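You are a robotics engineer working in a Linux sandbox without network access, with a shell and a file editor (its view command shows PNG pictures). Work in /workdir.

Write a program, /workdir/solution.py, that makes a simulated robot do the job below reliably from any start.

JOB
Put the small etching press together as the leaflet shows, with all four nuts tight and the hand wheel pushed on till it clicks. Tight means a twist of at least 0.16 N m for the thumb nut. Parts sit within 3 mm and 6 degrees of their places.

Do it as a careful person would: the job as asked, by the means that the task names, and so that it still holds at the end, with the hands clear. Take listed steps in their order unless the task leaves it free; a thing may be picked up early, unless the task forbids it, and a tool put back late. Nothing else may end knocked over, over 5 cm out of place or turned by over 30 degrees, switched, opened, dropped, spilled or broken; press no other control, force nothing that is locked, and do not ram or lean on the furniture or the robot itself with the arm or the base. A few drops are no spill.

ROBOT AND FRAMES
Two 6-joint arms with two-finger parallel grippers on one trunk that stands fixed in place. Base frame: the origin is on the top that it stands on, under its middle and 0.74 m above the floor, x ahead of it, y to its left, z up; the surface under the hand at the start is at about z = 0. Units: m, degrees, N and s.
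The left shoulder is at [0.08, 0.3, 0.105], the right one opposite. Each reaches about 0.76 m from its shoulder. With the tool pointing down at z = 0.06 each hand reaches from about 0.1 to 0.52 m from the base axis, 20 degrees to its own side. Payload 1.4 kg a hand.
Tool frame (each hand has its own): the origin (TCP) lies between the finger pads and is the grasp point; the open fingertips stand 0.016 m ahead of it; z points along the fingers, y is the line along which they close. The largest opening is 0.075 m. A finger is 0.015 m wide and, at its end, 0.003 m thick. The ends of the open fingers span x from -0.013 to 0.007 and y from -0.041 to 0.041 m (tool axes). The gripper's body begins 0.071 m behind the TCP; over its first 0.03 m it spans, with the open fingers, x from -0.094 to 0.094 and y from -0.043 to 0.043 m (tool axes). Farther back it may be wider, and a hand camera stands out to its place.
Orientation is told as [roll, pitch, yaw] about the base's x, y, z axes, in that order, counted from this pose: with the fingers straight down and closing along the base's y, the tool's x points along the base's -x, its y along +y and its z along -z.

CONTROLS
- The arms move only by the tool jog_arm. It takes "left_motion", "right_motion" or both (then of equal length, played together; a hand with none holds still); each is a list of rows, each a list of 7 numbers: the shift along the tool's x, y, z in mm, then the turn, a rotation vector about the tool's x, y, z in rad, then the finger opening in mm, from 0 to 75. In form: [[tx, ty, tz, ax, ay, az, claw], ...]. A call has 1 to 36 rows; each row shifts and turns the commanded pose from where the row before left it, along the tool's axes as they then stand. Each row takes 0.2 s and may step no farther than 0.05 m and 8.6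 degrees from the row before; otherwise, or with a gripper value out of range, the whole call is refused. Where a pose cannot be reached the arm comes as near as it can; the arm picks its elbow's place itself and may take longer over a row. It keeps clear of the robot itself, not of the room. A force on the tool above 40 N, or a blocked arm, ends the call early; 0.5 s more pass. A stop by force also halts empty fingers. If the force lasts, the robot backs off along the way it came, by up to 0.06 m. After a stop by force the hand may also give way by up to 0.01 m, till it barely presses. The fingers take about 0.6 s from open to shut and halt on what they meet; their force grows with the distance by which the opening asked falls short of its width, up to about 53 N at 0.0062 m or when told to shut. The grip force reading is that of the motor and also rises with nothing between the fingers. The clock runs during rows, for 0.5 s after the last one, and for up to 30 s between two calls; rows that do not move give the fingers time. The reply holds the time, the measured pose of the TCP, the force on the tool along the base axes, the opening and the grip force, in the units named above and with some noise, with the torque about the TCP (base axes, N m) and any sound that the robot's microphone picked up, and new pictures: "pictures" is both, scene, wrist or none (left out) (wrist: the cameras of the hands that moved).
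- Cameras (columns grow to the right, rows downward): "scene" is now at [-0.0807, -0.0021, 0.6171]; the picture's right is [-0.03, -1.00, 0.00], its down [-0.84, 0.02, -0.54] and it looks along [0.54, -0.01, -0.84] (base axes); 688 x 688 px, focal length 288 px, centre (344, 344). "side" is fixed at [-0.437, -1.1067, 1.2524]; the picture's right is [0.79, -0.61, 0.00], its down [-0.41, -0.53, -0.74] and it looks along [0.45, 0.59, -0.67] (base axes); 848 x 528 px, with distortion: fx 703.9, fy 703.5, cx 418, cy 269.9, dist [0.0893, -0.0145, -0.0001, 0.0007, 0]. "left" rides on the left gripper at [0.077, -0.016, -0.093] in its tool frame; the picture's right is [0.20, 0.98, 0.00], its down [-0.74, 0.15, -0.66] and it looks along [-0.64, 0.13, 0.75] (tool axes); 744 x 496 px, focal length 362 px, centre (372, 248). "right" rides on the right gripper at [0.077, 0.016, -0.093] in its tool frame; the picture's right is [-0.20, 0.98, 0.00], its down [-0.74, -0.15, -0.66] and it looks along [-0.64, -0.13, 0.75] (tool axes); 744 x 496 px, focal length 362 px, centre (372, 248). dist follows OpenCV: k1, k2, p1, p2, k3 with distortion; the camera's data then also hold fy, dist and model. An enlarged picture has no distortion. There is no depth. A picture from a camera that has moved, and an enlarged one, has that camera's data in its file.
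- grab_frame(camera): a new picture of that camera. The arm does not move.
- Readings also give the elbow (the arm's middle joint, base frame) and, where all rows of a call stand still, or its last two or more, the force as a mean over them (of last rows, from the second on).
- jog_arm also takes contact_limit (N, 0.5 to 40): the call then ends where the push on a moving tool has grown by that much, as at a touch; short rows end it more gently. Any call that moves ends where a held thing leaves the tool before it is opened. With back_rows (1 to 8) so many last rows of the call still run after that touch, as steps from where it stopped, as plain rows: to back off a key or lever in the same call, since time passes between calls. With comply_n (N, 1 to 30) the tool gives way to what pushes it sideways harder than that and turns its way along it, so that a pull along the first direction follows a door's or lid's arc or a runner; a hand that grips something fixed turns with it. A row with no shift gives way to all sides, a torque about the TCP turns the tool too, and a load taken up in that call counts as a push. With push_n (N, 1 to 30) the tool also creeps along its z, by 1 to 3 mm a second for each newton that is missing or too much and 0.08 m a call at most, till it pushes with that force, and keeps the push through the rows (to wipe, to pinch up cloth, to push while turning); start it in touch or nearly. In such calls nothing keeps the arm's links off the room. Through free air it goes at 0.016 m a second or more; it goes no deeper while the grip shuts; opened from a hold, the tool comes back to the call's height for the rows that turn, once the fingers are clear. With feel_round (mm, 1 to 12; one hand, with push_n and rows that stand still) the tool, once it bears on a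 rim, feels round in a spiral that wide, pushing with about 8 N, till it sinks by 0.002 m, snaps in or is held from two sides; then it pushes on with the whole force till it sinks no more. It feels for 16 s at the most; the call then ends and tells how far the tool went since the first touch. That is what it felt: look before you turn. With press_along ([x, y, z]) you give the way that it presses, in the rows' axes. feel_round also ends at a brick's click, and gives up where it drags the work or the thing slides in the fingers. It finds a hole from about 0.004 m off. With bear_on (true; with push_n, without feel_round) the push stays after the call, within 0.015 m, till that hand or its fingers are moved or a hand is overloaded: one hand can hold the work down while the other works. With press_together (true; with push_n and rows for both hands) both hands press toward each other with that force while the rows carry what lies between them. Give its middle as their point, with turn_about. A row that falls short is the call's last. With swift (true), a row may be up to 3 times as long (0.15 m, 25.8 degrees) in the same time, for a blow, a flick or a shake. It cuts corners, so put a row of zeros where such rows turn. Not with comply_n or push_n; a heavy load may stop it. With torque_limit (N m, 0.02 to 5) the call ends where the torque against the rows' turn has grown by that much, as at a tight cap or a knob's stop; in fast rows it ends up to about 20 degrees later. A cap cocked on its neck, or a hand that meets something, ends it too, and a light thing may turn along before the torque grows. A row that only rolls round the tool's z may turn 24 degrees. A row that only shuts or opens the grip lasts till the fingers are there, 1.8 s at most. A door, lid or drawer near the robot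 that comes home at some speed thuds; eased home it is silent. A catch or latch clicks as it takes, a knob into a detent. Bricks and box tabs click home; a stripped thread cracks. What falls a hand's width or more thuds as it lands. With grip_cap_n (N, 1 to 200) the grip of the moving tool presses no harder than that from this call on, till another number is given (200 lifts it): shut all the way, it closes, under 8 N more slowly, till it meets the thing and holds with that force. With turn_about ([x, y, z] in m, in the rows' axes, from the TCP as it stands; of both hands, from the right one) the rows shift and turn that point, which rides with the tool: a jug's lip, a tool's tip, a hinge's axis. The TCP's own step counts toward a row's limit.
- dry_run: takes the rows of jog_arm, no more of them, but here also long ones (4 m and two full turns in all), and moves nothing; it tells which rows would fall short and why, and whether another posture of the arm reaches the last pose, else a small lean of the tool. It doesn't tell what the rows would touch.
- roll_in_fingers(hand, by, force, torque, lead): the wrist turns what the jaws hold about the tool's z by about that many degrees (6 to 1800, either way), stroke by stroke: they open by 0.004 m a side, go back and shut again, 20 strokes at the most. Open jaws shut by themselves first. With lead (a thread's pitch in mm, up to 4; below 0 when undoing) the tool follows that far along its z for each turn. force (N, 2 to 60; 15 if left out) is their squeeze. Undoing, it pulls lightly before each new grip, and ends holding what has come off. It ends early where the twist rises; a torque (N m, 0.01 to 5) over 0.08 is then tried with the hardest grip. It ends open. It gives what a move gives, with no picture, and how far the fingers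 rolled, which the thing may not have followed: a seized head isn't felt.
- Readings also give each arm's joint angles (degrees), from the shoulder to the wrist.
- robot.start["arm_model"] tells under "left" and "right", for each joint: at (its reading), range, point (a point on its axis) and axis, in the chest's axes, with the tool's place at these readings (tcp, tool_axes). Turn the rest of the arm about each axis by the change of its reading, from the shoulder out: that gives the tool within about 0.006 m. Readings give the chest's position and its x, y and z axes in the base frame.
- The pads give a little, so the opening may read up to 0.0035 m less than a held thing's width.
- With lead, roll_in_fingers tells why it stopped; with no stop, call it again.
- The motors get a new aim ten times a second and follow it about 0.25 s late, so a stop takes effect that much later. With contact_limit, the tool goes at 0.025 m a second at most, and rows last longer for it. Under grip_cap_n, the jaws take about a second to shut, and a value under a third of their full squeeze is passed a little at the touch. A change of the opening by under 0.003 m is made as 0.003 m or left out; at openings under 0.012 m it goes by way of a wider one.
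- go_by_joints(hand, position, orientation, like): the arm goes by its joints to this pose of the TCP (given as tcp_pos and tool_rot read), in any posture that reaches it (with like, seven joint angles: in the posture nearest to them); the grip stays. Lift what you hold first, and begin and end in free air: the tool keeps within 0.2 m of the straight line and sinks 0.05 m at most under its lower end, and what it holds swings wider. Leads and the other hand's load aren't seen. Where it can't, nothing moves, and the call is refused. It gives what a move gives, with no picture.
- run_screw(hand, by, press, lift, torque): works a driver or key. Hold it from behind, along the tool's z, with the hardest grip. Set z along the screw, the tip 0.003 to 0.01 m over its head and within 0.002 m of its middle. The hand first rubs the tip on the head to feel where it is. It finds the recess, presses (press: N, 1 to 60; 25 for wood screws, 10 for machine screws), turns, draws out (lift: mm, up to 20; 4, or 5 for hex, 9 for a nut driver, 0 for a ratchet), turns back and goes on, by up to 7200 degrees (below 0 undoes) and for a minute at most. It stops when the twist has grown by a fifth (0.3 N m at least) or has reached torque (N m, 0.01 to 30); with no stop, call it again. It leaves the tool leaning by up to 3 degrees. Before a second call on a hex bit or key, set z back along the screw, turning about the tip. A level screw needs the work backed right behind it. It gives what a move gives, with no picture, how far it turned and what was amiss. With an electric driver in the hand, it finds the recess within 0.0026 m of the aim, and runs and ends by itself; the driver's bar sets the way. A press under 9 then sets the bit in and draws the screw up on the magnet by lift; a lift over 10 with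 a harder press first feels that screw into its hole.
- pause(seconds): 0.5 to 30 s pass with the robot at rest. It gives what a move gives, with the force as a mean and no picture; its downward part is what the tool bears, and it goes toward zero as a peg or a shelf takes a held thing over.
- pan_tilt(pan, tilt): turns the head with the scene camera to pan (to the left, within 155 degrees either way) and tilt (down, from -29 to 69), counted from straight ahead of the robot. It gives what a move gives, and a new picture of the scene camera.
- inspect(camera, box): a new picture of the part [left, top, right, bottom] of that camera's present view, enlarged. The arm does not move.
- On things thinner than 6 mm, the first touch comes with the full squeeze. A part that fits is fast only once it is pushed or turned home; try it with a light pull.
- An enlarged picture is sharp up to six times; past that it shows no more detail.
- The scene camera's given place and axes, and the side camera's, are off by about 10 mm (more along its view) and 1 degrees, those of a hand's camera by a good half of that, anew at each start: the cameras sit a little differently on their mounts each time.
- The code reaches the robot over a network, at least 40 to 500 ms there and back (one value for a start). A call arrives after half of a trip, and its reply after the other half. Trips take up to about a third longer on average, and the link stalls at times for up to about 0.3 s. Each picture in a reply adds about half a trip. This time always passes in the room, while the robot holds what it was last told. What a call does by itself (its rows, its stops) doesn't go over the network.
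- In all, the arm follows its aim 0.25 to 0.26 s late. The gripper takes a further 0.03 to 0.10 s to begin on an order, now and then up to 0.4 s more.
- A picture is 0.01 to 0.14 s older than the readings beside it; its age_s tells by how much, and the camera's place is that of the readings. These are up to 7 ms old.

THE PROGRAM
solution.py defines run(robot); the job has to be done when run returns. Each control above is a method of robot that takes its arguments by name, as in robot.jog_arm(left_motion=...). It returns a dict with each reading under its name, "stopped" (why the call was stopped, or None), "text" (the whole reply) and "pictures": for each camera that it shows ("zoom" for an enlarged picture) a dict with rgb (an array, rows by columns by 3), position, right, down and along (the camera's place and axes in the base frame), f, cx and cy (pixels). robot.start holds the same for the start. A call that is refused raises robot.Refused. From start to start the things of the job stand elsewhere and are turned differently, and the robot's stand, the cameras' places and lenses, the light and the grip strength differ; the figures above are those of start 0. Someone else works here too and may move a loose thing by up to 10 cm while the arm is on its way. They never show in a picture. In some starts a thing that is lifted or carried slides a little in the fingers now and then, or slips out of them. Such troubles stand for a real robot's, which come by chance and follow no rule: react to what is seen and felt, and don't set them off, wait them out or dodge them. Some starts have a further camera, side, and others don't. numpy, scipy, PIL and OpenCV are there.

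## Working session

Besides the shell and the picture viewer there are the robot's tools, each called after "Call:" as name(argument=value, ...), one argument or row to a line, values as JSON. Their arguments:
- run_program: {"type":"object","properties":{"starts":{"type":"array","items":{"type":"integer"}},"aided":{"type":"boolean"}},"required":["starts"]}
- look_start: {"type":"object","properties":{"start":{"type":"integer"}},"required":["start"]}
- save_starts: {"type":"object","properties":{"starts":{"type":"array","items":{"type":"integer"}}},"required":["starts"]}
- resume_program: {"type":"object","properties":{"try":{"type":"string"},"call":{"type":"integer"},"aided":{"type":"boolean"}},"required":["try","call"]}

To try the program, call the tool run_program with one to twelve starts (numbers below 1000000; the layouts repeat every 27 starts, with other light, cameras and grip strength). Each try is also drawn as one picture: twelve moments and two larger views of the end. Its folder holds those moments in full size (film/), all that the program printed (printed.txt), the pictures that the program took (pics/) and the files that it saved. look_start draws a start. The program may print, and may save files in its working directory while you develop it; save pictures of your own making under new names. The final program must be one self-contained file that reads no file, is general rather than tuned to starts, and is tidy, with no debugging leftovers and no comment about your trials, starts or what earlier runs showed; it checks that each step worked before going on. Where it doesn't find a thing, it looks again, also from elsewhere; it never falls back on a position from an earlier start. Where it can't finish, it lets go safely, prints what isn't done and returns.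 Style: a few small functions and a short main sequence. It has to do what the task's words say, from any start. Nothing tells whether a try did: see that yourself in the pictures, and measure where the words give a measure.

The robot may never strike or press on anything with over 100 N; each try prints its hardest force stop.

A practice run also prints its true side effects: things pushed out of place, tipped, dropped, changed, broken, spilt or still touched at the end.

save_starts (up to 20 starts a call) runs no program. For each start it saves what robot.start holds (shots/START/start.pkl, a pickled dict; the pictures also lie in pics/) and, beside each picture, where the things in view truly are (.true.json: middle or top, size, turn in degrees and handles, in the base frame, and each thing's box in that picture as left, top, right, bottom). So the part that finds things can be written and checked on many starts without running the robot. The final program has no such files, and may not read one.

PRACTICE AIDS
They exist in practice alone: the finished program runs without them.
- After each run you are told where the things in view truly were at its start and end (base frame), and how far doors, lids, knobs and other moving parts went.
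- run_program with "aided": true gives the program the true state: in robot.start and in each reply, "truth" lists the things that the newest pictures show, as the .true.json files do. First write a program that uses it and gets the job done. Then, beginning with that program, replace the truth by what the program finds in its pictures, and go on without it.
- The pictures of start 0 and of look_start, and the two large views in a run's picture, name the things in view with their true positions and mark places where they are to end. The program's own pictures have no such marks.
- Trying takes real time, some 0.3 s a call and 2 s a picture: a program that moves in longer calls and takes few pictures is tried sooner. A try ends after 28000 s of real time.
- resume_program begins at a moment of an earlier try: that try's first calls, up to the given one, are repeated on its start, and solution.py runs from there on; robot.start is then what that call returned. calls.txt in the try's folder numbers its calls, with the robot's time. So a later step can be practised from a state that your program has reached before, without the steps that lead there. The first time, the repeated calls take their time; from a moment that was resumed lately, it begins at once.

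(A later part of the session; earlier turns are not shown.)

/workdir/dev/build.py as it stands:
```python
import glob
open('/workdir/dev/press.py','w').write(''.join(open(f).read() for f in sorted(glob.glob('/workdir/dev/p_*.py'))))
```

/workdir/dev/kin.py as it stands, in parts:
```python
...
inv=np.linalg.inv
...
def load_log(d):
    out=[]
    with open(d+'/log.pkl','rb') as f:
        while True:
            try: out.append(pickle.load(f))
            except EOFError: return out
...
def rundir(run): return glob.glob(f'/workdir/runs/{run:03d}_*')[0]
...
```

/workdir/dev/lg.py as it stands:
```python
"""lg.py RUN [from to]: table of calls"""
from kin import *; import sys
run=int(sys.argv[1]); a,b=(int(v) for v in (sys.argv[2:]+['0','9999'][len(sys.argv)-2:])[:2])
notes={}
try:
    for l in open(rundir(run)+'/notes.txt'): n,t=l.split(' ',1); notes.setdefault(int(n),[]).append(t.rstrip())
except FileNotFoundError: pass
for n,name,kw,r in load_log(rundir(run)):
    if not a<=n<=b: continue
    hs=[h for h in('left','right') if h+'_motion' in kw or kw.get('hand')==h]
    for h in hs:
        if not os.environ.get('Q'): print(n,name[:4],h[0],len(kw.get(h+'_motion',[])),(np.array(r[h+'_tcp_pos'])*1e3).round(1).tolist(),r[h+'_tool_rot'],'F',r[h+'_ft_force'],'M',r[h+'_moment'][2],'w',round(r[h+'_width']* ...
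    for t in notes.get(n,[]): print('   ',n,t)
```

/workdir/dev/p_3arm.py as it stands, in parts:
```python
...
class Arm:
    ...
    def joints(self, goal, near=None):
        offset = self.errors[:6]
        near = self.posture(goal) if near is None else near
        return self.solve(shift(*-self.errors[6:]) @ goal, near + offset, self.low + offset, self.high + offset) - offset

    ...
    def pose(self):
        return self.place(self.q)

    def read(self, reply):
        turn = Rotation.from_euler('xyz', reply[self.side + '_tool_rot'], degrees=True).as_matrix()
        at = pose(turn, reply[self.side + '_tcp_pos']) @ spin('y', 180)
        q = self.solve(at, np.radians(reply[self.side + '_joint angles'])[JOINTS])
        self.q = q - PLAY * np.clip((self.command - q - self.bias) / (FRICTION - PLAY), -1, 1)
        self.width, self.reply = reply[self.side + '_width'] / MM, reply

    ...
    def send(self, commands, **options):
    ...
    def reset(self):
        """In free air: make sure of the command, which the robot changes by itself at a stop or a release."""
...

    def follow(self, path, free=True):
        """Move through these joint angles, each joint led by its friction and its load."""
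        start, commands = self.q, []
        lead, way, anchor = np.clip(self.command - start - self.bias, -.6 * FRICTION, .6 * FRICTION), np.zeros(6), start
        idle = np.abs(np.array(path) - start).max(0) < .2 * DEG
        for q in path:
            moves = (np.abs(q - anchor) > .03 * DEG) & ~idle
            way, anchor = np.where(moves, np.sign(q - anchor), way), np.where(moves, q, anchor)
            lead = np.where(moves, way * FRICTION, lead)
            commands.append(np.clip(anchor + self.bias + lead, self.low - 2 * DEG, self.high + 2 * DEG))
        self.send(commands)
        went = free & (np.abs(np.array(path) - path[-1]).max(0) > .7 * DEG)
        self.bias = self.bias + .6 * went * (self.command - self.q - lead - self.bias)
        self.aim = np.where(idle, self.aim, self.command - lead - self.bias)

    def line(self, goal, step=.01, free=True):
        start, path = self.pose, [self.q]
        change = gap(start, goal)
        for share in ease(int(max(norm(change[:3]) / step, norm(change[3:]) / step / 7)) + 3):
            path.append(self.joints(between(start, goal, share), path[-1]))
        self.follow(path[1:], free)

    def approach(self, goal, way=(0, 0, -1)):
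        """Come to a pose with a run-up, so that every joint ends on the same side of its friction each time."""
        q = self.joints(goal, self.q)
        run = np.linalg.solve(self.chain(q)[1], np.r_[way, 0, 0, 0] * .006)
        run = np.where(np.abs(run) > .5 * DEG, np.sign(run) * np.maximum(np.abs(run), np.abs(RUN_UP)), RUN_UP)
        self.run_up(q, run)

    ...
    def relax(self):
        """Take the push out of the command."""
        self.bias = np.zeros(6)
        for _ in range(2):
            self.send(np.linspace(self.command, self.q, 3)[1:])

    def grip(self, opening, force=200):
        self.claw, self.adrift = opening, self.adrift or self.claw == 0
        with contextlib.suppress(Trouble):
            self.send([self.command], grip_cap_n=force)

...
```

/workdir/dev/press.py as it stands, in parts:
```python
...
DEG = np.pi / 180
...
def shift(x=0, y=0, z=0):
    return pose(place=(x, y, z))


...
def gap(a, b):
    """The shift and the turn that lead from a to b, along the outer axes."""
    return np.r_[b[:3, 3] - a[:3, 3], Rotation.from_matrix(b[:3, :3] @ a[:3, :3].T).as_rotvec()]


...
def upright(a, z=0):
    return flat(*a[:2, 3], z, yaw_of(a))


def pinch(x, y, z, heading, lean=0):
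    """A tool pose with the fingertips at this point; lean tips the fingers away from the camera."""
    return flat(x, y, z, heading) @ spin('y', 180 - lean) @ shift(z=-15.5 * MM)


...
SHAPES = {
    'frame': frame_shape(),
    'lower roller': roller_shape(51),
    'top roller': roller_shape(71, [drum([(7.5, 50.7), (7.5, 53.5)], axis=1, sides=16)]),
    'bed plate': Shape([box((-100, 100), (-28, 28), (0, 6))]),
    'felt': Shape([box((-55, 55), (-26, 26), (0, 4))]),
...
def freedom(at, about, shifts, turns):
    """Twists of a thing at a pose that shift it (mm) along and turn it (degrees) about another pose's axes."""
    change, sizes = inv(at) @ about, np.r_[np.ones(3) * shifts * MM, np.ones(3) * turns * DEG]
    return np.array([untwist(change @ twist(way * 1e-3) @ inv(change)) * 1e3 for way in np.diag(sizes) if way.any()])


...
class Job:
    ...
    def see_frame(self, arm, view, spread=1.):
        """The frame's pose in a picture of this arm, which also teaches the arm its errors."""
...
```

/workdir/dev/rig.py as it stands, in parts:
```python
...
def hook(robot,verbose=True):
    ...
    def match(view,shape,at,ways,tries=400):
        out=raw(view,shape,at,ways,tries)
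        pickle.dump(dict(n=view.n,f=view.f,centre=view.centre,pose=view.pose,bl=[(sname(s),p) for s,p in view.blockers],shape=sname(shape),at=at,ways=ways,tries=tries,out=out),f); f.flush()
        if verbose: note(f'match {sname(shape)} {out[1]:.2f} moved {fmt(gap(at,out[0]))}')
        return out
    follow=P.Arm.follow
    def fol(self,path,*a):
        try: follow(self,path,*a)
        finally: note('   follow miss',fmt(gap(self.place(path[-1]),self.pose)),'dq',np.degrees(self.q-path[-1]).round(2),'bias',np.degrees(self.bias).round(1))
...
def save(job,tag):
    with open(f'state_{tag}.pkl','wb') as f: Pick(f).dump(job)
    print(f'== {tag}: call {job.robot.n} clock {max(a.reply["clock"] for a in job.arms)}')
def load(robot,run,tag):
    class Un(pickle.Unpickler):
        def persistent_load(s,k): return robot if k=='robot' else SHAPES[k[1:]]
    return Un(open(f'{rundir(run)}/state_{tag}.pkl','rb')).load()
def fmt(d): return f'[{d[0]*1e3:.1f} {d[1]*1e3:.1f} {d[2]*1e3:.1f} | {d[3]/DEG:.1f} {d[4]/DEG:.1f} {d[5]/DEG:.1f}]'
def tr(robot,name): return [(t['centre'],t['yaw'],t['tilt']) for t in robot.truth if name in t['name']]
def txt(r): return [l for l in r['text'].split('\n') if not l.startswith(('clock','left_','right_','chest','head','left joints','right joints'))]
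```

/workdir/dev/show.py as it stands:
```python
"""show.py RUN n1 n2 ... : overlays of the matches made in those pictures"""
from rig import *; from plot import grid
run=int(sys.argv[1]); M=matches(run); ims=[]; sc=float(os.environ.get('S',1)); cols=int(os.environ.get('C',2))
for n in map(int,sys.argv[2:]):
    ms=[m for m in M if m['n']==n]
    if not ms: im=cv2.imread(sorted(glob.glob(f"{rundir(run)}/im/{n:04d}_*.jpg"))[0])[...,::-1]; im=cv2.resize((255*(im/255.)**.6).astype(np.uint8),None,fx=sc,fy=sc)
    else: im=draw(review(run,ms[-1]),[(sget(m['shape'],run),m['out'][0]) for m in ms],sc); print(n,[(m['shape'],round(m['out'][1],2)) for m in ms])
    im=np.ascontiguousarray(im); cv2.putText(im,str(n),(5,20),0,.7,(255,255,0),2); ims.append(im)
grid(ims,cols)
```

Call:
resume_program(
  try="017_start3",
  call=376,
  aided=true,
)

```text
start 3: the program ran to its end; ended at 743 s after 22 calls; force stops 0; side effects: ep bar1 is still touched; picture: runs/020_start3/film.png
truly, at the start (base frame, m): press frame middle [0.38, 0.016, 0.05], turned -17.0 degrees; lower roller middle [0.324, 0.181, 0.019], turned -91.0 degrees; bed plate middle [0.445, 0.249, 0.016], turned -91.0 degrees; felt pad middle [0.295, -0.24, 0.015], turned -90.0 degrees; top roller middle [0.316, 0.256, 0.019], turned -91.0 degrees; bearing bar middle [0.375, -0.22, 0.016], turned -90.0 degrees; bearing bar middle [0.44, -0.22, 0.016], turned -90.0 degrees; thumb nut middle [0.239, -0.479, 0.007], turned 70.0 degrees; thumb nut middle [0.359, -0.416, 0.009], turned -20.0 degrees; thumb nut middle [0.226, -0.4, 0.007], turned -119.0 degrees; thumb nut middle [0.362, -0.301, 0.012], turned -78.0 degrees; hand wheel middle [0.3, -0.36, 0.02], turned -90.0 degrees;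 roller tray middle [0.37, 0.25, 0.007], turned -91.0 degrees; fittings tray middle [0.365, -0.28, 0.008], turned -90.0 degrees; yellow t-shirt middle [0.603, -0.421, 0.032], its own corners (two of the hem, then the upper outer ends) [[0.524, -0.425, 0.001], [0.596, -0.417, 0.001], [0.652, -0.519, 0.001], [0.548, -0.344, 0.001]], the middle of its top edge [0.687, -0.443, 0.005], 21% lying open; fern print tea towel middle [0.614, 0.422, 0.029], its own corners [[0.506, 0.454, 0.001], [0.582, 0.358, 0.001], [0.649, 0.361, 0.001], [0.599, 0.512, 0.001]], 22% lying open
truly, at the end (base frame, m): press frame middle [0.195, -0.021, 0.05], turned -178.0 degrees; lower roller middle [0.194, -0.021, 0.025], turned -178.0 degrees; bed plate middle [0.193, -0.02, 0.042], turned -178.0 degrees; felt pad middle [0.191, -0.024, 0.047], turned -178.0 degrees; top roller middle [0.195, -0.011, 0.062], turned -178.0 degrees; bearing bar middle [0.193, 0.02, 0.078], turned -178.0 degrees; bearing bar middle [0.197, -0.061, 0.078], turned -178.0 degrees; thumb nut middle [0.239, -0.479, 0.007], turned 70.0 degrees; thumb nut middle [0.359, -0.416, 0.009], turned -20.0 degrees; thumb nut middle [0.226, -0.4, 0.007], turned -119.0 degrees; thumb nut middle [0.17, -0.063, 0.101], turned -145.0 degrees; hand wheel middle [0.3, -0.36, 0.02], turned -90.0 degrees; roller tray middle [0.37, 0.25, 0.007], turned -91.0 degrees; fittings tray middle [0.365, -0.28, 0.008], turned -90.0 degrees; fern print tea towel middle [0.614, 0.422, 0.029], its own corners [[0.506, 0.454, 0.001], [0.582, 0.358, 0.001], [0.649, 0.361, 0.001], [0.599, 0.512, 0.001]], 22% lying open
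[-0.4 1.0 15.9 | 0.1 -0.3 -0.3]
[-0.1 1.0 15.3 | 0.1 -0.6 -0.3]
[-0.5 -0.4 15.1 | -0.2 -0.7 -0.3]
dip   [-0.1 -0.4 11.2 | -1.1 -0.5 -0.3] [-2.0, -5.3, 2.4] ([0.169, -0.063, 0.106], -74.0, 1)
[0.3 -0.6 6.2 | -2.0 -0.1 -0.2]
[0.5 -0.3 23.1 | 1.9 -2.4 -0.3]
dip   [0.5 -0.4 7.3 | -1.1 -0.4 -0.2] [-0.4, -1.8, 0.4] ([0.17, -0.063, 0.102], -68.0, 0)
== in: call 14 clock 528.3
down [0.5 -0.0 5.9 | 0.7 -0.2 -0.7] [2.0, 6.9, 7.4] ([0.17, -0.063, 0.101], -68.0, 0)
== down: call 16 clock 531.1
['fingers rolled: 81.0', 'strokes: 3'] 64 [1.6, 5.2, 1.4] [-0.02, -0.03, 0.05] 74.89999999999999 [0.1748, -0.0629, 0.1038] [0.2, -1.0, -44.4]
([0.17, -0.063, 0.101], -147.0, 0) [([0.195, -0.021, 0.05], -178.0, 0)]
['fingers rolled: 3.0', 'strokes: 3'] 74 [1.3, 3.2, 2.0] [-0.05, 0.1, 0.09] 74.5 [0.1725, -0.0678, 0.1037] [0.0, 0.9, -62.1]
([0.17, -0.063, 0.101], -148.0, 0) [([0.195, -0.021, 0.05], -178.0, 0)]
['fingers rolled: 3.0', 'strokes: 3'] 73 [0.0, 2.1, 4.0] [-0.1, -0.07, 0.06] 74.89999999999999 [0.1718, -0.0703, 0.1035] [0.1, 3.0, -63.7]
([0.17, -0.063, 0.101], -145.0, 0) [([0.195, -0.021, 0.05], -178.0, 0)]
```

```bash
cd /workdir/dev; J=1 python3 lg.py 20 13 22 | grep -v "match" | cut -c1-250; S=1 C=2 python3 show.py 20 16 18 20 22; python3 -c "
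from kin import *
L=load_log(rundir(20)); print(L[17][3]['text'][-400:]); print([k for k in L[17][3]])"
```

```text
13 jog_ r 6 [175.5, -63.1, 115.4] [-2.9, -1.4, 3.9] F [-0.4, -1.8, 0.4] M 0.02 w 20.5 50 ('q', [58.0, 4.9, 101.5, 75.1, 92.8, 54.2])  
    13    follow miss [-0.7 0.0 0.8 | -0.0 -0.1 0.1] dq [ 0.19 -0.11 -0.08  0.14  0.1   0.08] bias [-0.3 -0.5 -0.1  0.2 -0.  -0.2]
15 jog_ r 7 [175.9, -63.2, 113.9] [-0.8, -1.3, 3.3] F [2.0, 6.9, 7.4] M -0.2 w 20.3 51 ('q', [57.2, 3.4, 103.5, 73.1, 91.5, 53.8])  
    15    follow miss [0.6 -0.1 7.6 | 0.8 -0.4 -0.7] dq [-0.23 -0.95 -0.79  0.88 -0.1   0.47] bias [-0.3 -0.5 -0.1  0.2 -0.  -0.2]
17 roll r 0 [174.8, -62.9, 103.8] [0.2, -1.0, -44.4] F [1.6, 5.2, 1.4] M 0.05 w 74.9 0 ('q', [55.3, -4.0, 113.1, 70.9, 91.0, 99.7])  ['fingers rolled: 81.0', 'strokes: 3']
19 roll r 0 [172.5, -67.8, 103.7] [0.0, 0.9, -62.1] F [1.3, 3.2, 2.0] M 0.09 w 74.5 0 ('q', [54.9, -8.3, 117.3, 70.6, 89.2, 117.0])  ['fingers rolled: 3.0', 'strokes: 3']
21 roll r 0 [171.8, -70.3, 103.5] [0.1, 3.0, -63.7] F [0.0, 2.1, 4.0] M 0.06 w 74.9 0 ('q', [53.5, -10.1, 119.3, 69.4, 87.4, 117.3])  ['fingers rolled: 3.0', 'strokes: 3']
16 [('thumb nut', np.float64(0.97)), ('shape1', np.float64(0.86))]
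force: [1.6, 5.2, 1.4]
right_mean force: [1.71, 5.0, 1.21]
right_moment: [-0.02, -0.03, 0.05]
right_width: 0.0749
right_grasp_force: 0.1
right_joint angles: [55.3, -4.0, 0.0, 113.1, 70.9, 91.0, 99.7]
right_elbow: [0.0611, -0.2989, 0.368]
chest position: [0.0, 0.0001, 0.1049]
chest axes: [[1.0, 0.0, 0.0], [0.0, 1.0, 0.0], [0.0, 0.0, 1.0]]
head pan, tilt: [-9.3, 49.5]
fingers rolled: 81.0
strokes: 3
['stopped', 'text', 'clock', 'left_tcp_pos', 'left_tool_rot', 'left_ft_force', 'left_mean force', 'left_moment', 'left_width', 'left_grasp_force', 'left_joint angles', 'left_elbow', 'right_tcp_pos', 'right_tool_rot', 'right_ft_force', 'right_mean force', 'right_moment', 'right_width', 'right_grasp_force', 'right_joint angles', 'right_elbow', 'chest position', 'chest axes', 'head pan, tilt', 'fingers rolled', 'strokes', 'truth', 'pictures']
```

View /tmp/m.png

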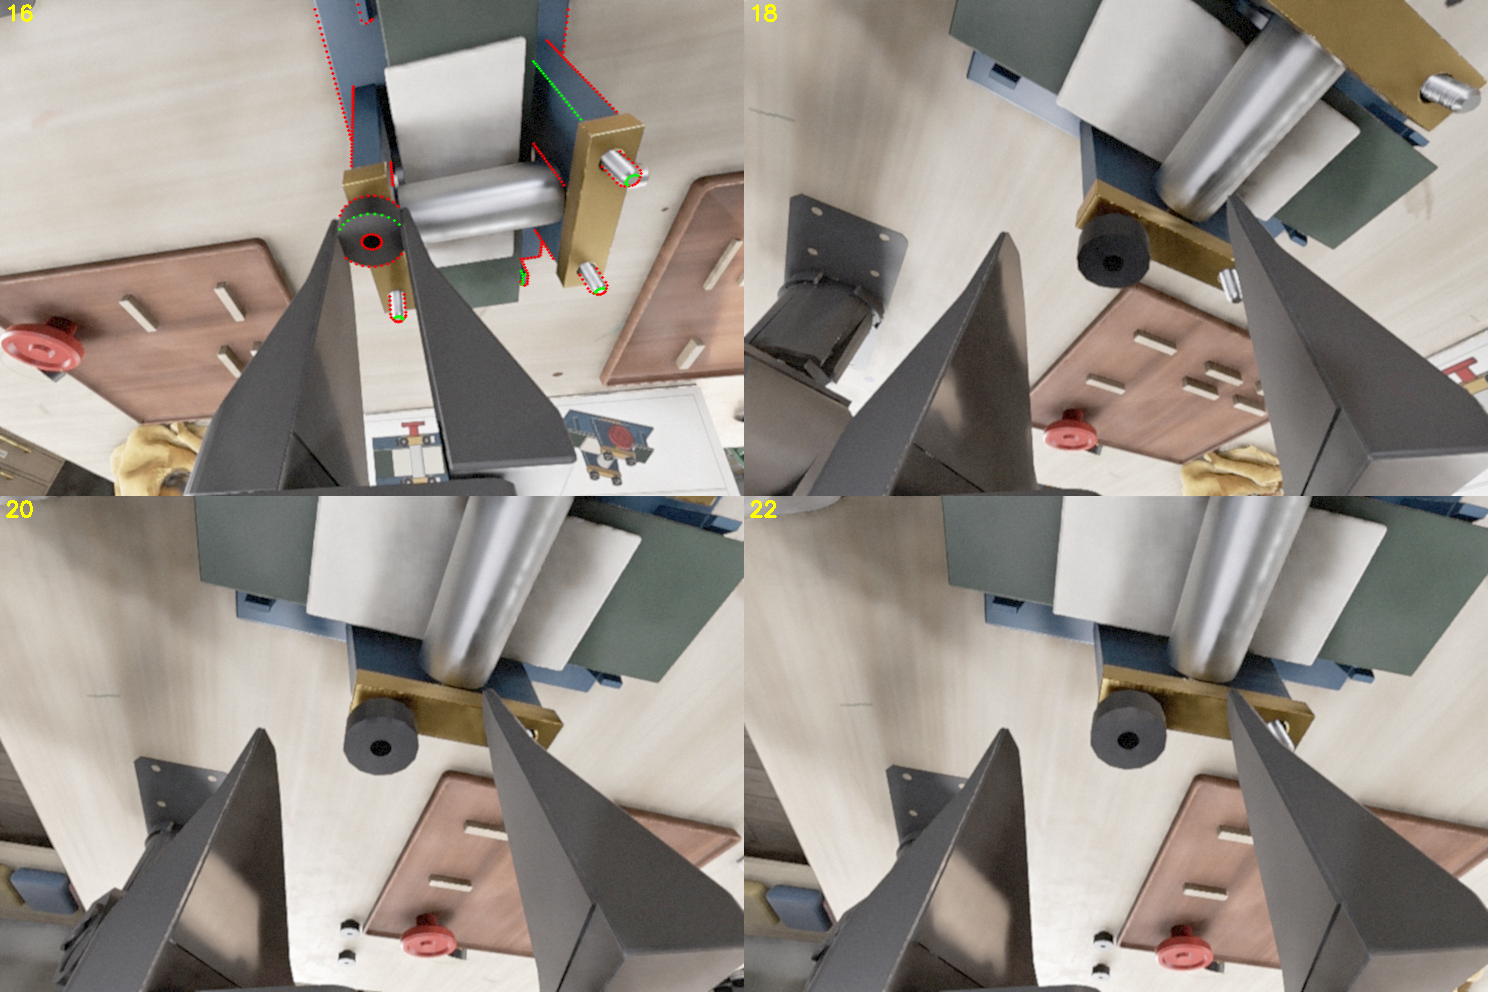

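```bash
cd /workdir
ls -la --time-style=full-iso runs/013*/log.pkl runs/013*/solution.py runs/015*/{solution.py,log.pkl} runs/020*/{solution.py,log.pkl,im/0000_left.jpg} | awk '{print $7,$9}'; cat > solution.py <<'E'
import sys; sys.path.insert(0,'/workdir/dev')
from rig import *
def run(robot):
    robot=hook(robot); job=load(robot,20,'down'); arm=job.right
    seat=shift(-.026,-.0408,.0875); nut=SHAPES['thumb nut']
    def hold(h,z=.006): return upright(arm.frame,arm.frame[2,3])@seat@pinch(0,0,z,h)
    def path(h0,h1,step=7.5):
        qs=[arm.q]
        for h in np.linspace(h0,h1,int(abs(h1-h0)/step)+2)[1:]: qs.append(arm.joints(hold(h),qs[-1]))
        return qs[1:]
    def look():
        view=arm.view(); F=job.see_frame(arm,view); view.blockers.append((job.built,F)); at=F@shift(z=.003)@seat
        seen,s=match(view,nut,at,freedom(at,at,(.5,.5,3),0)); return fmt(gap(F@seat,seen)),round(s,2),'tool',fmt(gap(F@seat,arm.pose@inv(pinch(0,0,0,0))))
    def lag(): return np.degrees(arm.command-arm.q-arm.bias).round(1)
    arm.relax(); arm.grip(36); print(txt(arm.reply),lag()); arm.line(hold(0)); arm.reset(); print(look(),lag())
    H0,H1=150,-50; h=0
    for k in range(14):
        arm.follow(path(h,H0)); t=arm.reply['clock']; print(k,'back',look(),tr(robot,'nut')[-1],tr(robot,'press frame'),arm.reply['right_joint angles'][-1])
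        arm.grip(0,15); w=arm.width,arm.reply['right_grasp_force']
        try: arm.follow(path(H0,H1),False)
        except Trouble as e: print(e)
        print('    fwd',w,round(arm.width,1),lag(),arm.reply['right_ft_force'],arm.reply['right_moment'],txt(arm.reply),arm.reply['right_joint angles'][-1]); h=H1
        arm.grip(36); print('    open',txt(arm.reply),lag(),round(arm.reply['clock']-t)); 
        if txt(arm.reply): arm.reset()
        save(job,f's{k}')
E
```

```text
19:11:36.045071658 runs/013_start0/log.pkl
19:10:34.153248058 runs/013_start0/solution.py
19:11:30.882306451 runs/013_start1/log.pkl
19:10:32.840540415 runs/013_start1/solution.py
19:11:38.049071568 runs/013_start5/log.pkl
19:10:33.067066069 runs/013_start5/solution.py
19:43:05.714246451 runs/015_start3/log.pkl
19:36:12.551901271 runs/015_start3/solution.py
20:12:00.085708881 runs/020_start3/log.pkl
20:07:46.801239303 runs/020_start3/solution.pyls: cannot access 'runs/020*/im/0000_left.jpg': No such file or directory
```

Call:
resume_program(
  try="020_start3",
  call=392,
  aided=true,
)

```text
start 3: the program ran to its end; ended at 778 s after 76 calls; force stops 0; side effects: none; picture: runs/021_start3/film.png
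truly, at the start (base frame, m): press frame middle [0.38, 0.016, 0.05], turned -17.0 degrees; lower roller middle [0.324, 0.181, 0.019], turned -91.0 degrees; bed plate middle [0.445, 0.249, 0.016], turned -91.0 degrees; felt pad middle [0.295, -0.24, 0.015], turned -90.0 degrees; top roller middle [0.316, 0.256, 0.019], turned -91.0 degrees; bearing bar middle [0.375, -0.22, 0.016], turned -90.0 degrees; bearing bar middle [0.44, -0.22, 0.016], turned -90.0 degrees; thumb nut middle [0.239, -0.479, 0.007], turned 70.0 degrees; thumb nut middle [0.359, -0.416, 0.009], turned -20.0 degrees; thumb nut middle [0.226, -0.4, 0.007], turned -119.0 degrees; thumb nut middle [0.362, -0.301, 0.012], turned -78.0 degrees; hand wheel middle [0.3, -0.36, 0.02], turned -90.0 degrees; roller tray middle [0.37, 0.25, 0.007], turned -91.0 degrees; fittings tray middle [0.365, -0.28, 0.008], turned -90.0 degrees; yellow t-shirt middle [0.603, -0.421, 0.032], its own corners (two of the hem, then the upper outer ends) [[0.524, -0.425, 0.001], [0.596, -0.417, 0.001], [0.652, -0.519, 0.001], [0.548, -0.344, 0.001]], the middle of its top edge [0.687, -0.443, 0.005], 21% lying open; fern print tea towel middle [0.614, 0.422, 0.029], its own corners [[0.506, 0.454, 0.001], [0.582, 0.358, 0.001], [0.649, 0.361, 0.001], [0.599, 0.512, 0.001]], 22% lying open
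truly, at the end (base frame, m): press frame middle [0.195, -0.021, 0.05], turned -178.0 degrees; lower roller middle [0.194, -0.021, 0.025], turned -178.0 degrees; bed plate middle [0.193, -0.02, 0.042], turned -178.0 degrees; felt pad middle [0.191, -0.024, 0.047], turned -178.0 degrees; top roller middle [0.195, -0.011, 0.062], turned -178.0 degrees; bearing bar middle [0.193, 0.02, 0.078], turned -178.0 degrees; bearing bar middle [0.196, -0.062, 0.078], turned -177.0 degrees; thumb nut middle [0.239, -0.479, 0.007], turned 70.0 degrees; thumb nut middle [0.359, -0.416, 0.009], turned -20.0 degrees; thumb nut middle [0.226, -0.4, 0.007], turned -119.0 degrees; thumb nut middle [0.17, -0.063, 0.095], turned -81.0 degrees; hand wheel middle [0.3, -0.36, 0.02], turned -90.0 degrees; roller tray middle [0.37, 0.25, 0.007], turned -91.0 degrees; fittings tray middle [0.365, -0.28, 0.008], turned -90.0 degrees; fern print tea towel middle [0.614, 0.422, 0.029], its own corners [[0.506, 0.454, 0.001], [0.582, 0.358, 0.001], [0.649, 0.361, 0.001], [0.599, 0.512, 0.001]], 22% lying open
.9  1.2  1.5 -1.6  4.1] [5.5, 1.7, 0.5] [0.17, -0.12, 0.08] [] 99.5
    open [] [ 1.2 -1.9  1.2  1.4 -1.8  3. ] 11
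== s7: call 46 clock 675.6
8 back ('[0.1 -0.0 1.9 | 0.0 0.0 0.0]', np.float64(0.97), 'tool', '[0.4 3.6 4.2 | 0.8 -1.1 150.1]') ([0.17, -0.063, 0.097], 140.0, 0) [([0.195, -0.021, 0.05], -178.0, 0)] -79.1
    fwd (21.4, 12.8) 21.2 [ 0.6 -1.5  0.8  1.7 -0.1  3.5] [5.2, 4.6, -0.1] [0.14, -0.02, 0.09] [] 100.3
    open [] [ 0.6 -1.5  0.8  1.8 -0.1  2.5] 10
== s8: call 51 clock 692.8
9 back ('[0.0 -0.0 1.4 | 0.0 0.0 0.0]', np.float64(0.98), 'tool', '[0.5 3.3 4.7 | 0.8 -1.4 150.7]') ([0.17, -0.063, 0.096], -64.0, 0) [([0.195, -0.021, 0.05], -178.0, 0)] -78.9
    fwd (22.0, 12.5) 21.8 [ 0.7 -1.8  1.2  1.7  0.3  4.1] [4.8, 4.0, -0.5] [0.13, -0.02, 0.08] [] 100.5
    open [] [ 0.8 -1.8  1.1  1.7  0.4  2.9] 11
== s9: call 56 clock 710.6
10 back ('[0.2 -0.2 0.8 | 0.0 0.0 0.0]', np.float64(0.95), 'tool', '[-0.5 2.5 5.3 | 0.6 -1.9 149.2]') ([0.17, -0.063, 0.095], 100.0, 0) [([0.195, -0.021, 0.05], -178.0, 0)] -78.0
    fwd (22.0, 13.2) 21.4 [ 1.1 -1.2  0.6  2.2  0.5  4.4] [4.7, 4.0, 1.5] [0.12, 0.01, 0.07] [] 99.4
    open [] [ 0.9 -1.1  0.5  1.9  0.5  2.4] 10
== s10: call 61 clock 727.6
11 back ('[0.2 -0.1 0.5 | 0.0 0.0 0.0]', np.float64(0.94), 'tool', '[0.9 5.2 6.3 | 0.6 -2.3 150.4]') ([0.17, -0.063, 0.095], -72.0, 0) [([0.195, -0.021, 0.05], -178.0, 0)] -79.6
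    fwd (22.1, 12.9) 17.6 [ 1.3 -1.2  1.2  0.8 -2.3  2.4] [6.7, 1.3, 2.0] [0.13, 0.01, 0.18] [] 101.2
    open [] [ 1.3 -1.2  1.2  0.8 -2.5  2.3] 11
== s11: call 66 clock 745.3
12 back ('[0.2 -0.1 0.4 | 0.0 0.0 0.0]', np.float64(0.93), 'tool', '[-0.5 7.5 5.5 | 0.6 -1.8 150.6]') ([0.17, -0.063, 0.095], -80.0, 0) [([0.195, -0.021, 0.05], -178.0, 0)] -79.4
    fwd (22.0, 13.2) 19.8 [ 1.3 -1.2  1.1  1.1 -1.7  3.5] [6.3, 3.0, 1.9] [0.11, 0.03, 0.12] [] 100.1
    open [] [ 1.4 -1.2  1.1  1.  -1.9  2.6] 10
== s12: call 71 clock 762.8
13 back ('[0.1 0.2 0.5 | 0.0 0.0 0.0]', np.float64(0.94), 'tool', '[0.8 5.9 7.1 | 0.5 -2.5 149.5]') ([0.17, -0.063, 0.095], -81.0, 0) [([0.195, -0.021, 0.05], -178.0, 0)] -78.5
the right arm was stopped (stopped in row 21 (right hand): the held thing left the tool; the commanded pose is now the measured one)
    fwd (22.1, 9.7) 0.0 [0. 0. 0. 0. 0. 0.] [-1.0, 1.0, -0.1] [-0.12, -0.03, -0.07] ['stopped in row 21 (right hand): the held thing left the tool; the commanded pose is now the measured one'] 37.5
    open [] [ 0.3  0.  -0.  -0.  -0.2  0.3] 9
== s13: call 76 clock 778.4
```

```bash
cd /workdir; head -34 runs/021_start3/printed.txt | grep -v "^==" | cut -c1-170; cd dev; python3 lg.py 21 0 12 | cut -c1-200;  python3 lg.py 21 60 76 | cut -c1-200
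```

```text
[] [-0.1  0.  -0.  -0.  -0.  -0.1]
('[0.2 -0.1 6.3 | 0.0 0.0 0.0]', np.float64(0.96), 'tool', '[-0.3 0.3 2.5 | -0.6 0.3 0.2]') [ 0.7  1.   0.6 -0.7  0.  -0.6]
0 back ('[-0.0 0.1 6.3 | 0.0 0.0 0.0]', np.float64(0.97), 'tool', '[1.1 -1.0 6.1 | 0.1 -0.6 149.0]') ([0.17, -0.063, 0.101], -68.0, 0) [([0.195, -0.021, 0.05], -178.0, 0)
    fwd (22.3, 13.9) 22.1 [ 1.1 -1.5  1.   1.4 -1.2  3.3] [7.1, 2.5, 1.6] [0.18, 0.01, 0.12] [] 100.6
    open [] [ 1.1 -1.5  1.1  1.5 -1.3  2.1] 11
1 back ('[0.0 0.1 5.6 | 0.0 0.0 0.0]', np.float64(0.96), 'tool', '[0.4 0.6 6.3 | 0.8 -0.6 149.3]') ([0.17, -0.063, 0.1], 93.0, 0) [([0.195, -0.021, 0.05], -178.0, 0)] -78
    fwd (21.6, 9.5) 21.2 [ 1.1 -1.3  0.9  1.6 -1.3  3.4] [7.9, 2.9, 2.4] [0.2, 0.0, 0.09] [] 100.2
    open [] [ 1.1 -1.2  0.9  1.7 -1.5  2.3] 11
2 back ('[0.0 -0.1 5.2 | 0.0 0.0 0.0]', np.float64(0.97), 'tool', '[-2.7 2.0 5.7 | 1.0 -0.9 149.6]') ([0.17, -0.063, 0.1], -109.0, 0) [([0.195, -0.021, 0.05], -178.0, 0)]
    fwd (22.0, 13.3) 22.0 [ 0.9 -0.9  0.5  1.9 -0.3  3.6] [5.4, 4.4, 2.0] [0.13, -0.01, 0.08] [] 100.0
    open [] [ 0.8 -0.9  0.5  1.2 -0.3  2.3] 10
3 back ('[0.1 0.0 4.6 | 0.0 0.0 0.0]', np.float64(0.95), 'tool', '[-3.0 1.7 3.7 | 0.5 -0.4 150.7]') ([0.17, -0.063, 0.099], 54.0, 0) [([0.195, -0.021, 0.05], -178.0, 0)] 
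    fwd (22.0, 14.4) 21.8 [ 0.9 -1.2  0.6  1.8 -0.4  3.1] [5.5, 3.8, 1.4] [0.08, -0.03, 0.1] [] 100.5
    open [] [ 0.9 -1.1  0.5  1.9 -0.4  2.1] 11
4 back ('[0.0 -0.0 4.1 | 0.0 0.0 0.0]', np.float64(0.95), 'tool', '[-0.3 -0.0 5.7 | 0.7 -1.0 150.3]') ([0.17, -0.063, 0.099], -148.0, 0) [([0.195, -0.021, 0.05], -178.0, 
    fwd (21.6, 13.7) 21.1 [ 1.1 -1.5  1.   1.6 -1.4  3.1] [6.0, 2.3, 1.3] [0.13, -0.13, 0.09] [] 100.6
    open [] [ 1.1 -1.5  1.   1.5 -1.6  1.9] 10
5 back ('[0.1 0.4 3.6 | 0.0 0.0 0.0]', np.float64(0.94), 'tool', '[0.4 4.8 4.1 | 0.9 -1.5 149.3]') ([0.17, -0.063, 0.098], 18.0, 0) [([0.195, -0.021, 0.05], -178.0, 0)] -
    fwd (22.1, 13.1) 22.1 [ 0.6 -1.4  0.7  1.7 -0.2  3.4] [4.8, 4.6, -0.1] [-0.03, 0.02, 0.1] [] 100.2
    open [] [ 0.7 -1.4  0.6  1.9 -0.3  2.2] 11
6 back ('[0.2 0.4 3.5 | 0.0 0.0 0.0]', np.float64(0.96), 'tool', '[-0.9 3.4 6.2 | 0.7 -1.8 149.9]') ([0.17, -0.063, 0.098], 180.0, 0) [([0.195, -0.021, 0.05], -178.0, 0)]
    fwd (20.9, 11.2) 20.9 [ 0.8 -1.4  1.   1.6 -0.   3.9] [5.5, 3.8, 2.5] [0.17, -0.16, 0.08] [] 100.0
    open [] [ 0.8 -1.5  1.   1.6 -0.2  2.9] 10
7 back ('[0.0 -0.0 2.4 | 0.0 0.0 0.0]', np.float64(0.95), 'tool', '[-1.5 0.2 4.7 | 0.8 -1.0 149.6]') ([0.17, -0.063, 0.097], -22.0, 0) [([0.195, -0.021, 0.05], -178.0, 0)
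    fwd (22.1, 13.8) 22.1 [ 1.2 -1.9  1.2  1.5 -1.6  4.1] [5.5, 1.7, 0.5] [0.17, -0.12, 0.08] [] 99.5
    open [] [ 1.2 -1.9  1.2  1.4 -1.8  3. ] 11
1 jog_ r 2 [175.9, -63.4, 113.9] [-0.9, -1.3, 3.3] F [-0.8, 0.0, -1.2] M -0.09 w 20.3 51   
2 jog_ r 2 [175.9, -63.4, 113.9] [-0.9, -1.3, 3.2] F [-1.6, -0.9, -0.1] M -0.05 w 20.3 51   
3 jog_ r 1 [175.9, -63.4, 113.9] [-0.9, -1.3, 3.2] F [-2.8, -1.6, -1.1] M -0.02 w 36.4 0   
4 jog_ r 3 [173.2, -62.1, 105.7] [-1.5, -0.8, 4.5] F [0.7, 0.0, 2.8] M -0.03 w 36.4 0   
    4    follow miss [-0.5 -0.1 -3.6 | -0.2 0.4 0.1] dq [-0.05  0.37  0.5  -0.48 -0.22 -0.17] bias [0. 0. 0. 0. 0. 0.]
5 go_b r 0 [173.2, -62.2, 105.6] [-1.5, -0.8, 4.6] F [1.0, 1.0, 2.2] M -0.08 w 36.4 0   
    6 match shape1 0.77 moved [-0.5 0.1 0.1 | 0.1 -0.0 0.1]
7 jog_ r 21 [176.3, -59.5, 111.9] [-0.4, 2.1, 152.9] F [3.5, 6.0, 3.0] M -0.07 w 36.4 0   
    7    follow miss [0.9 -0.8 -0.2 | 0.1 -0.3 -1.5] dq [-0.14 -0.04  0.12 -0.28  0.23  1.38] bias [ 0.1  0.  -0.1  0.   0.  -0.8]
    8 match shape1 0.66 moved [-0.4 0.5 -0.3 | -0.1 0.4 -0.5]
9 jog_ r 1 [176.2, -59.0, 111.5] [-0.5, 2.1, 154.8] F [3.1, 5.5, 2.2] M -0.07 w 22.3 14   
10 jog_ r 29 [171.1, -62.8, 108.1] [0.0, -1.4, -44.3] F [7.1, 2.5, 1.6] M 0.12 w 22.1 13   
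    10    follow miss [0.4 -1.2 -0.9 | 0.1 0.1 2.0] dq [-0.39  0.15  0.09 -0.26 -0.14 -2.37] bias [ 0.1  0.  -0.1  0.   0.  -0.8]
11 jog_ r 1 [172.4, -62.2, 108.0] [0.1, -1.5, -45.5] F [1.0, 1.4, -0.1] M 0.03 w 36.2 0   
12 jog_ r 31 [174.6, -57.7, 111.7] [-0.2, 1.4, 153.4] F [3.0, 4.9, 2.3] M -0.05 w 36.2 0   
    12    follow miss [0.6 0.2 0.2 | 0.1 0.2 -0.5] dq [-0.25  0.08 -0.17  0.   -0.18  0.25] bias [ 0.2 -0.   0.   0.   0.  -1. ]
60 jog_ r 29 [173.7, -64.5, 106.8] [0.7, -2.5, -43.1] F [4.7, 4.0, 1.5] M 0.07 w 21.4 10   
    60    follow miss [2.5 -2.6 -2.5 | -0.0 -1.0 3.1] dq [-0.39 -0.12  0.56 -0.98  0.82 -3.52] bias [ 0.1  0.3 -1.3  0.   0.  -1.5]
61 jog_ r 1 [173.5, -64.1, 107.0] [0.6, -2.5, -45.0] F [3.7, 4.2, 1.5] M 0.1 w 36.2 0   
62 jog_ r 31 [175.0, -53.5, 111.8] [-1.3, 1.2, 154.5] F [3.9, 5.5, 2.8] M -0.08 w 36.2 0   
    62    follow miss [1.7 4.5 0.1 | 1.3 -0.3 0.6] dq [-0.14 -0.24  0.17 -1.21 -0.09 -0.77] bias [ 0.2  0.4 -1.4  0.   0.  -1.1]
    63 match shape1 0.65 moved [0.0 0.2 -0.2 | 0.1 0.0 0.2]
64 jog_ r 1 [172.8, -57.5, 111.0] [-0.1, 1.1, 155.6] F [3.2, 3.7, 3.1] M -0.08 w 22.1 13   
65 jog_ r 29 [180.5, -70.2, 107.8] [0.6, -5.1, -45.1] F [6.7, 1.3, 2.0] M 0.18 w 17.6 14   
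    65    follow miss [9.9 -8.8 -1.5 | -2.2 -2.9 0.9] dq [-0.6  -0.12 -0.09  0.35  3.63 -1.5 ] bias [ 0.2  0.4 -1.4  0.   0.  -1.1]
66 jog_ r 1 [181.0, -70.9, 107.7] [0.6, -5.3, -45.2] F [1.4, -0.3, 0.6] M 0.05 w 35.6 0   
67 jog_ r 31 [173.6, -51.1, 111.1] [-1.1, 1.2, 154.7] F [2.0, 6.2, 1.5] M -0.06 w 35.6 1   
    67    follow miss [-0.4 7.0 -0.4 | 1.1 -0.2 0.7] dq [ 0.41  0.37 -0.33 -1.1  -0.12 -0.28] bias [-0.1  0.2 -1.2  0.   0.  -0.9]
    68 match shape1 0.69 moved [-0.5 0.1 0.1 | -0.1 -0.1 0.0]
69 jog_ r 1 [171.3, -56.5, 110.0] [0.1, 1.0, 155.4] F [2.5, 5.8, 2.5] M -0.07 w 22.0 13   
70 jog_ r 29 [178.6, -69.1, 107.8] [0.6, -4.5, -44.0] F [6.3, 3.0, 1.9] M 0.12 w 19.8 8   
    70    follow miss [8.4 -7.7 -1.6 | -1.7 -2.5 2.0] dq [-0.63 -0.12  0.    0.04  3.04 -2.59] bias [-0.1  0.2 -1.2  0.   0.  -0.9]
71 jog_ r 1 [179.4, -69.7, 107.4] [0.5, -4.7, -45.0] F [0.1, -0.5, 0.0] M -0.04 w 36.4 0   
72 jog_ r 31 [175.0, -53.2, 112.6] [-1.4, 1.2, 153.4] F [3.0, 5.7, 1.6] M -0.08 w 36.4 0   
    72    follow miss [2.0 4.6 1.0 | 1.3 -0.3 -0.8] dq [-0.21 -0.04 -0.24 -1.06 -0.04  0.59] bias [ 0.1  0.2 -1.   0.   0.  -1.3]
    73 match shape1 0.68 moved [0.7 -0.4 0.1 | 0.2 0.1 -0.3]
74 jog_ r 1 [173.1, -57.6, 111.5] [-0.1, 1.1, 155.2] F [2.8, 4.4, 2.9] M -0.06 w 22.1 10   
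75 jog_ r 29 [156.6, -69.1, 113.9] [-0.4, 3.2, 22.5] F [-1.0, 1.0, -0.1] M -0.07 w 0.0 1  stopped in row 21 (right hand): the held thing left the tool; the commanded pose is now the measured one ['sto
    75    follow miss [-18.7 -6.5 4.4 | 2.1 4.1 69.1] dq [  3.82   9.43  -9.65   2.85  -3.5  -65.39] bias [0. 0. 0. 0. 0. 0.]
76 jog_ r 1 [156.4, -69.4, 113.9] [-0.4, 3.3, 22.9] F [-0.8, -1.5, -1.0] M -0.07 w 36.0 0   
```

```bash
cd /workdir
cd dev; python3 - <<'E'
s=open('p_3arm.py').read()
s=s.replace("def follow(self, path, free=True):","def follow(self, path, free=True, **options):")
s=s.replace("        self.send(commands)\n","        self.send(commands, **options)\n")
open('p_3arm.py','w').write(s)
s=open('rig.py').read()
s=s.replace("""    def fol(self,path,*a):
        try: follow(self,path,*a)""","""    def fol(self,path,*a,**k):
        try: follow(self,path,*a,**k)""")
open('rig.py','w').write(s)
E
python3 build.py; cd ..; cat > solution.py <<'E'
import sys; sys.path.insert(0,'/workdir/dev')
from rig import *
def run(robot):
    robot=hook(robot); job=load(robot,21,'s9'); arm=job.right
    seat=shift(-.026,-.0408,.0875); nut=SHAPES['thumb nut']
    def hold(h,z=.006): return upright(arm.frame,arm.frame[2,3])@seat@pinch(0,0,z,h)
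    def path(h0,h1,step=7.5):
        qs=[arm.q]
        for h in np.linspace(h0,h1,int(abs(h1-h0)/step)+2)[1:]: qs.append(arm.joints(hold(h),qs[-1]))
        return qs[1:]
    def look():
        view=arm.view(); F=job.see_frame(arm,view); view.blockers.append((job.built,F)); at=F@shift(z=.003)@seat
        seen,s=match(view,nut,at,freedom(at,at,(.5,.5,3),0)); return round(gap(F@seat,seen)[2]*1e3,1),'tool',fmt(gap(F@seat,arm.pose@inv(pinch(0,0,0,0))))
    def lag(): return np.degrees(arm.command-arm.q-arm.bias).round(1)
    arm.follow(path(-50,150)); print(look()); arm.approach(hold(150)); print(look(),tr(robot,'nut')[-1])
    arm.grip(0); print(arm.width)
    try: arm.follow(path(150,-50,2.5),False,torque_limit=.15)
    except Trouble as e: print(e)
    print(arm.reply['right_moment'],arm.reply['right_joint angles'],look(),tr(robot,'nut')[-1]); save(job,'stop')
    for k in range(16):
        arm.send([arm.command+np.eye(6)[5]*1.5*DEG]); r=arm.reply; arm.view()
        print(k,lag()[-1],r['right_joint angles'][-1],r['right_moment'][2],round(arm.width,1),txt(r),tr(robot,'nut')[-1][1],tr(robot,'press frame')[0][1])
E
```

```text
(no output)
```

Call:
resume_program(
  try="021_start3",
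  call=448,
  aided=true,
)

```text
start 3: the program ran to its end; ended at 759 s after 40 calls; force stops 0; side effects: ep nut3 is still touched; picture: runs/022_start3/film.png
truly, at the start (base frame, m): press frame middle [0.38, 0.016, 0.05], turned -17.0 degrees; lower roller middle [0.324, 0.181, 0.019], turned -91.0 degrees; bed plate middle [0.445, 0.249, 0.016], turned -91.0 degrees; felt pad middle [0.295, -0.24, 0.015], turned -90.0 degrees; top roller middle [0.316, 0.256, 0.019], turned -91.0 degrees; bearing bar middle [0.375, -0.22, 0.016], turned -90.0 degrees; bearing bar middle [0.44, -0.22, 0.016], turned -90.0 degrees; thumb nut middle [0.239, -0.479, 0.007], turned 70.0 degrees; thumb nut middle [0.359, -0.416, 0.009], turned -20.0 degrees; thumb nut middle [0.226, -0.4, 0.007], turned -119.0 degrees; thumb nut middle [0.362, -0.301, 0.012], turned -78.0 degrees; hand wheel middle [0.3, -0.36, 0.02], turned -90.0 degrees; roller tray middle [0.37, 0.25, 0.007], turned -91.0 degrees; fittings tray middle [0.365, -0.28, 0.008], turned -90.0 degrees; yellow t-shirt middle [0.603, -0.421, 0.032], its own corners (two of the hem, then the upper outer ends) [[0.524, -0.425, 0.001], [0.596, -0.417, 0.001], [0.652, -0.519, 0.001], [0.548, -0.344, 0.001]], the middle of its top edge [0.687, -0.443, 0.005], 21% lying open; fern print tea towel middle [0.614, 0.422, 0.029], its own corners [[0.506, 0.454, 0.001], [0.582, 0.358, 0.001], [0.649, 0.361, 0.001], [0.599, 0.512, 0.001]], 22% lying open
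truly, at the end (base frame, m): press frame middle [0.195, -0.021, 0.05], turned -178.0 degrees; lower roller middle [0.194, -0.021, 0.025], turned -178.0 degrees; bed plate middle [0.193, -0.02, 0.042], turned -178.0 degrees; felt pad middle [0.191, -0.024, 0.047], turned -178.0 degrees; top roller middle [0.195, -0.011, 0.062], turned -178.0 degrees; bearing bar middle [0.193, 0.02, 0.078], turned -178.0 degrees; bearing bar middle [0.196, -0.062, 0.078], turned -177.0 degrees; thumb nut middle [0.239, -0.479, 0.007], turned 70.0 degrees; thumb nut middle [0.359, -0.416, 0.009], turned -20.0 degrees; thumb nut middle [0.226, -0.4, 0.007], turned -119.0 degrees; thumb nut middle [0.17, -0.063, 0.095], turned -94.0 degrees; hand wheel middle [0.3, -0.36, 0.02], turned -90.0 degrees; roller tray middle [0.37, 0.25, 0.007], turned -91.0 degrees; fittings tray middle [0.365, -0.28, 0.008], turned -90.0 degrees; fern print tea towel middle [0.614, 0.422, 0.029], its own corners [[0.506, 0.454, 0.001], [0.582, 0.358, 0.001], [0.649, 0.361, 0.001], [0.599, 0.512, 0.001]], 22% lying open; press leaflet middle [0.62, 0.02, 0.133], turned -90.0 degrees
(np.float64(0.8), 'tool', '[-0.2 2.7 4.8 | 0.5 -1.7 149.1]')
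(np.float64(0.8), 'tool', '[1.5 5.0 3.1 | 0.8 -1.1 151.2]') ([0.17, -0.063, 0.095], 100.0, 0)
21.6
the right arm was stopped (stopped in row 36 (right hand): the torque grew by the amount asked; the commanded pose is now the measured one)
[-0.03, 0.08, -0.01] [56.4, -0.1, 0.0, 108.9, 71.3, 92.7, 76.9] (np.float64(-0.3), 'tool', '[1.6 -0.2 1.3 | -0.6 -0.9 -24.6]') ([0.17, -0.063, 0.095], -76.0, 0)
== stop: call 8 clock 742.2
0 1.4 77.0 0.18 21.4 [] -76.0 -178.0
1 2.7 77.2 0.28 21.4 [] -76.0 -178.0
2 3.2 78.2 0.37 21.4 [] -77.0 -178.0
3 3.6 79.2 0.33 21.4 [] -78.0 -178.0
4 3.7 80.8 0.41 21.4 [] -80.0 -178.0
5 3.7 82.1 0.43 21.4 [] -81.0 -178.0
6 4.0 83.3 0.38 21.4 [] -82.0 -178.0
7 4.2 84.7 0.43 21.6 [] -84.0 -178.0
8 4.5 85.9 0.44 21.6 [] -85.0 -178.0
9 4.7 87.2 0.49 21.6 [] -86.0 -178.0
10 4.6 88.8 0.46 21.6 [] -88.0 -178.0
11 4.8 90.1 0.53 21.6 [] -89.0 -178.0
12 4.9 91.5 0.51 21.8 [] -90.0 -178.0
13 4.9 93.0 0.54 21.8 [] -92.0 -178.0
14 5.3 94.1 0.6 21.8 [] -93.0 -178.0
15 5.4 95.6 0.62 21.8 [] -94.0 -178.0
```

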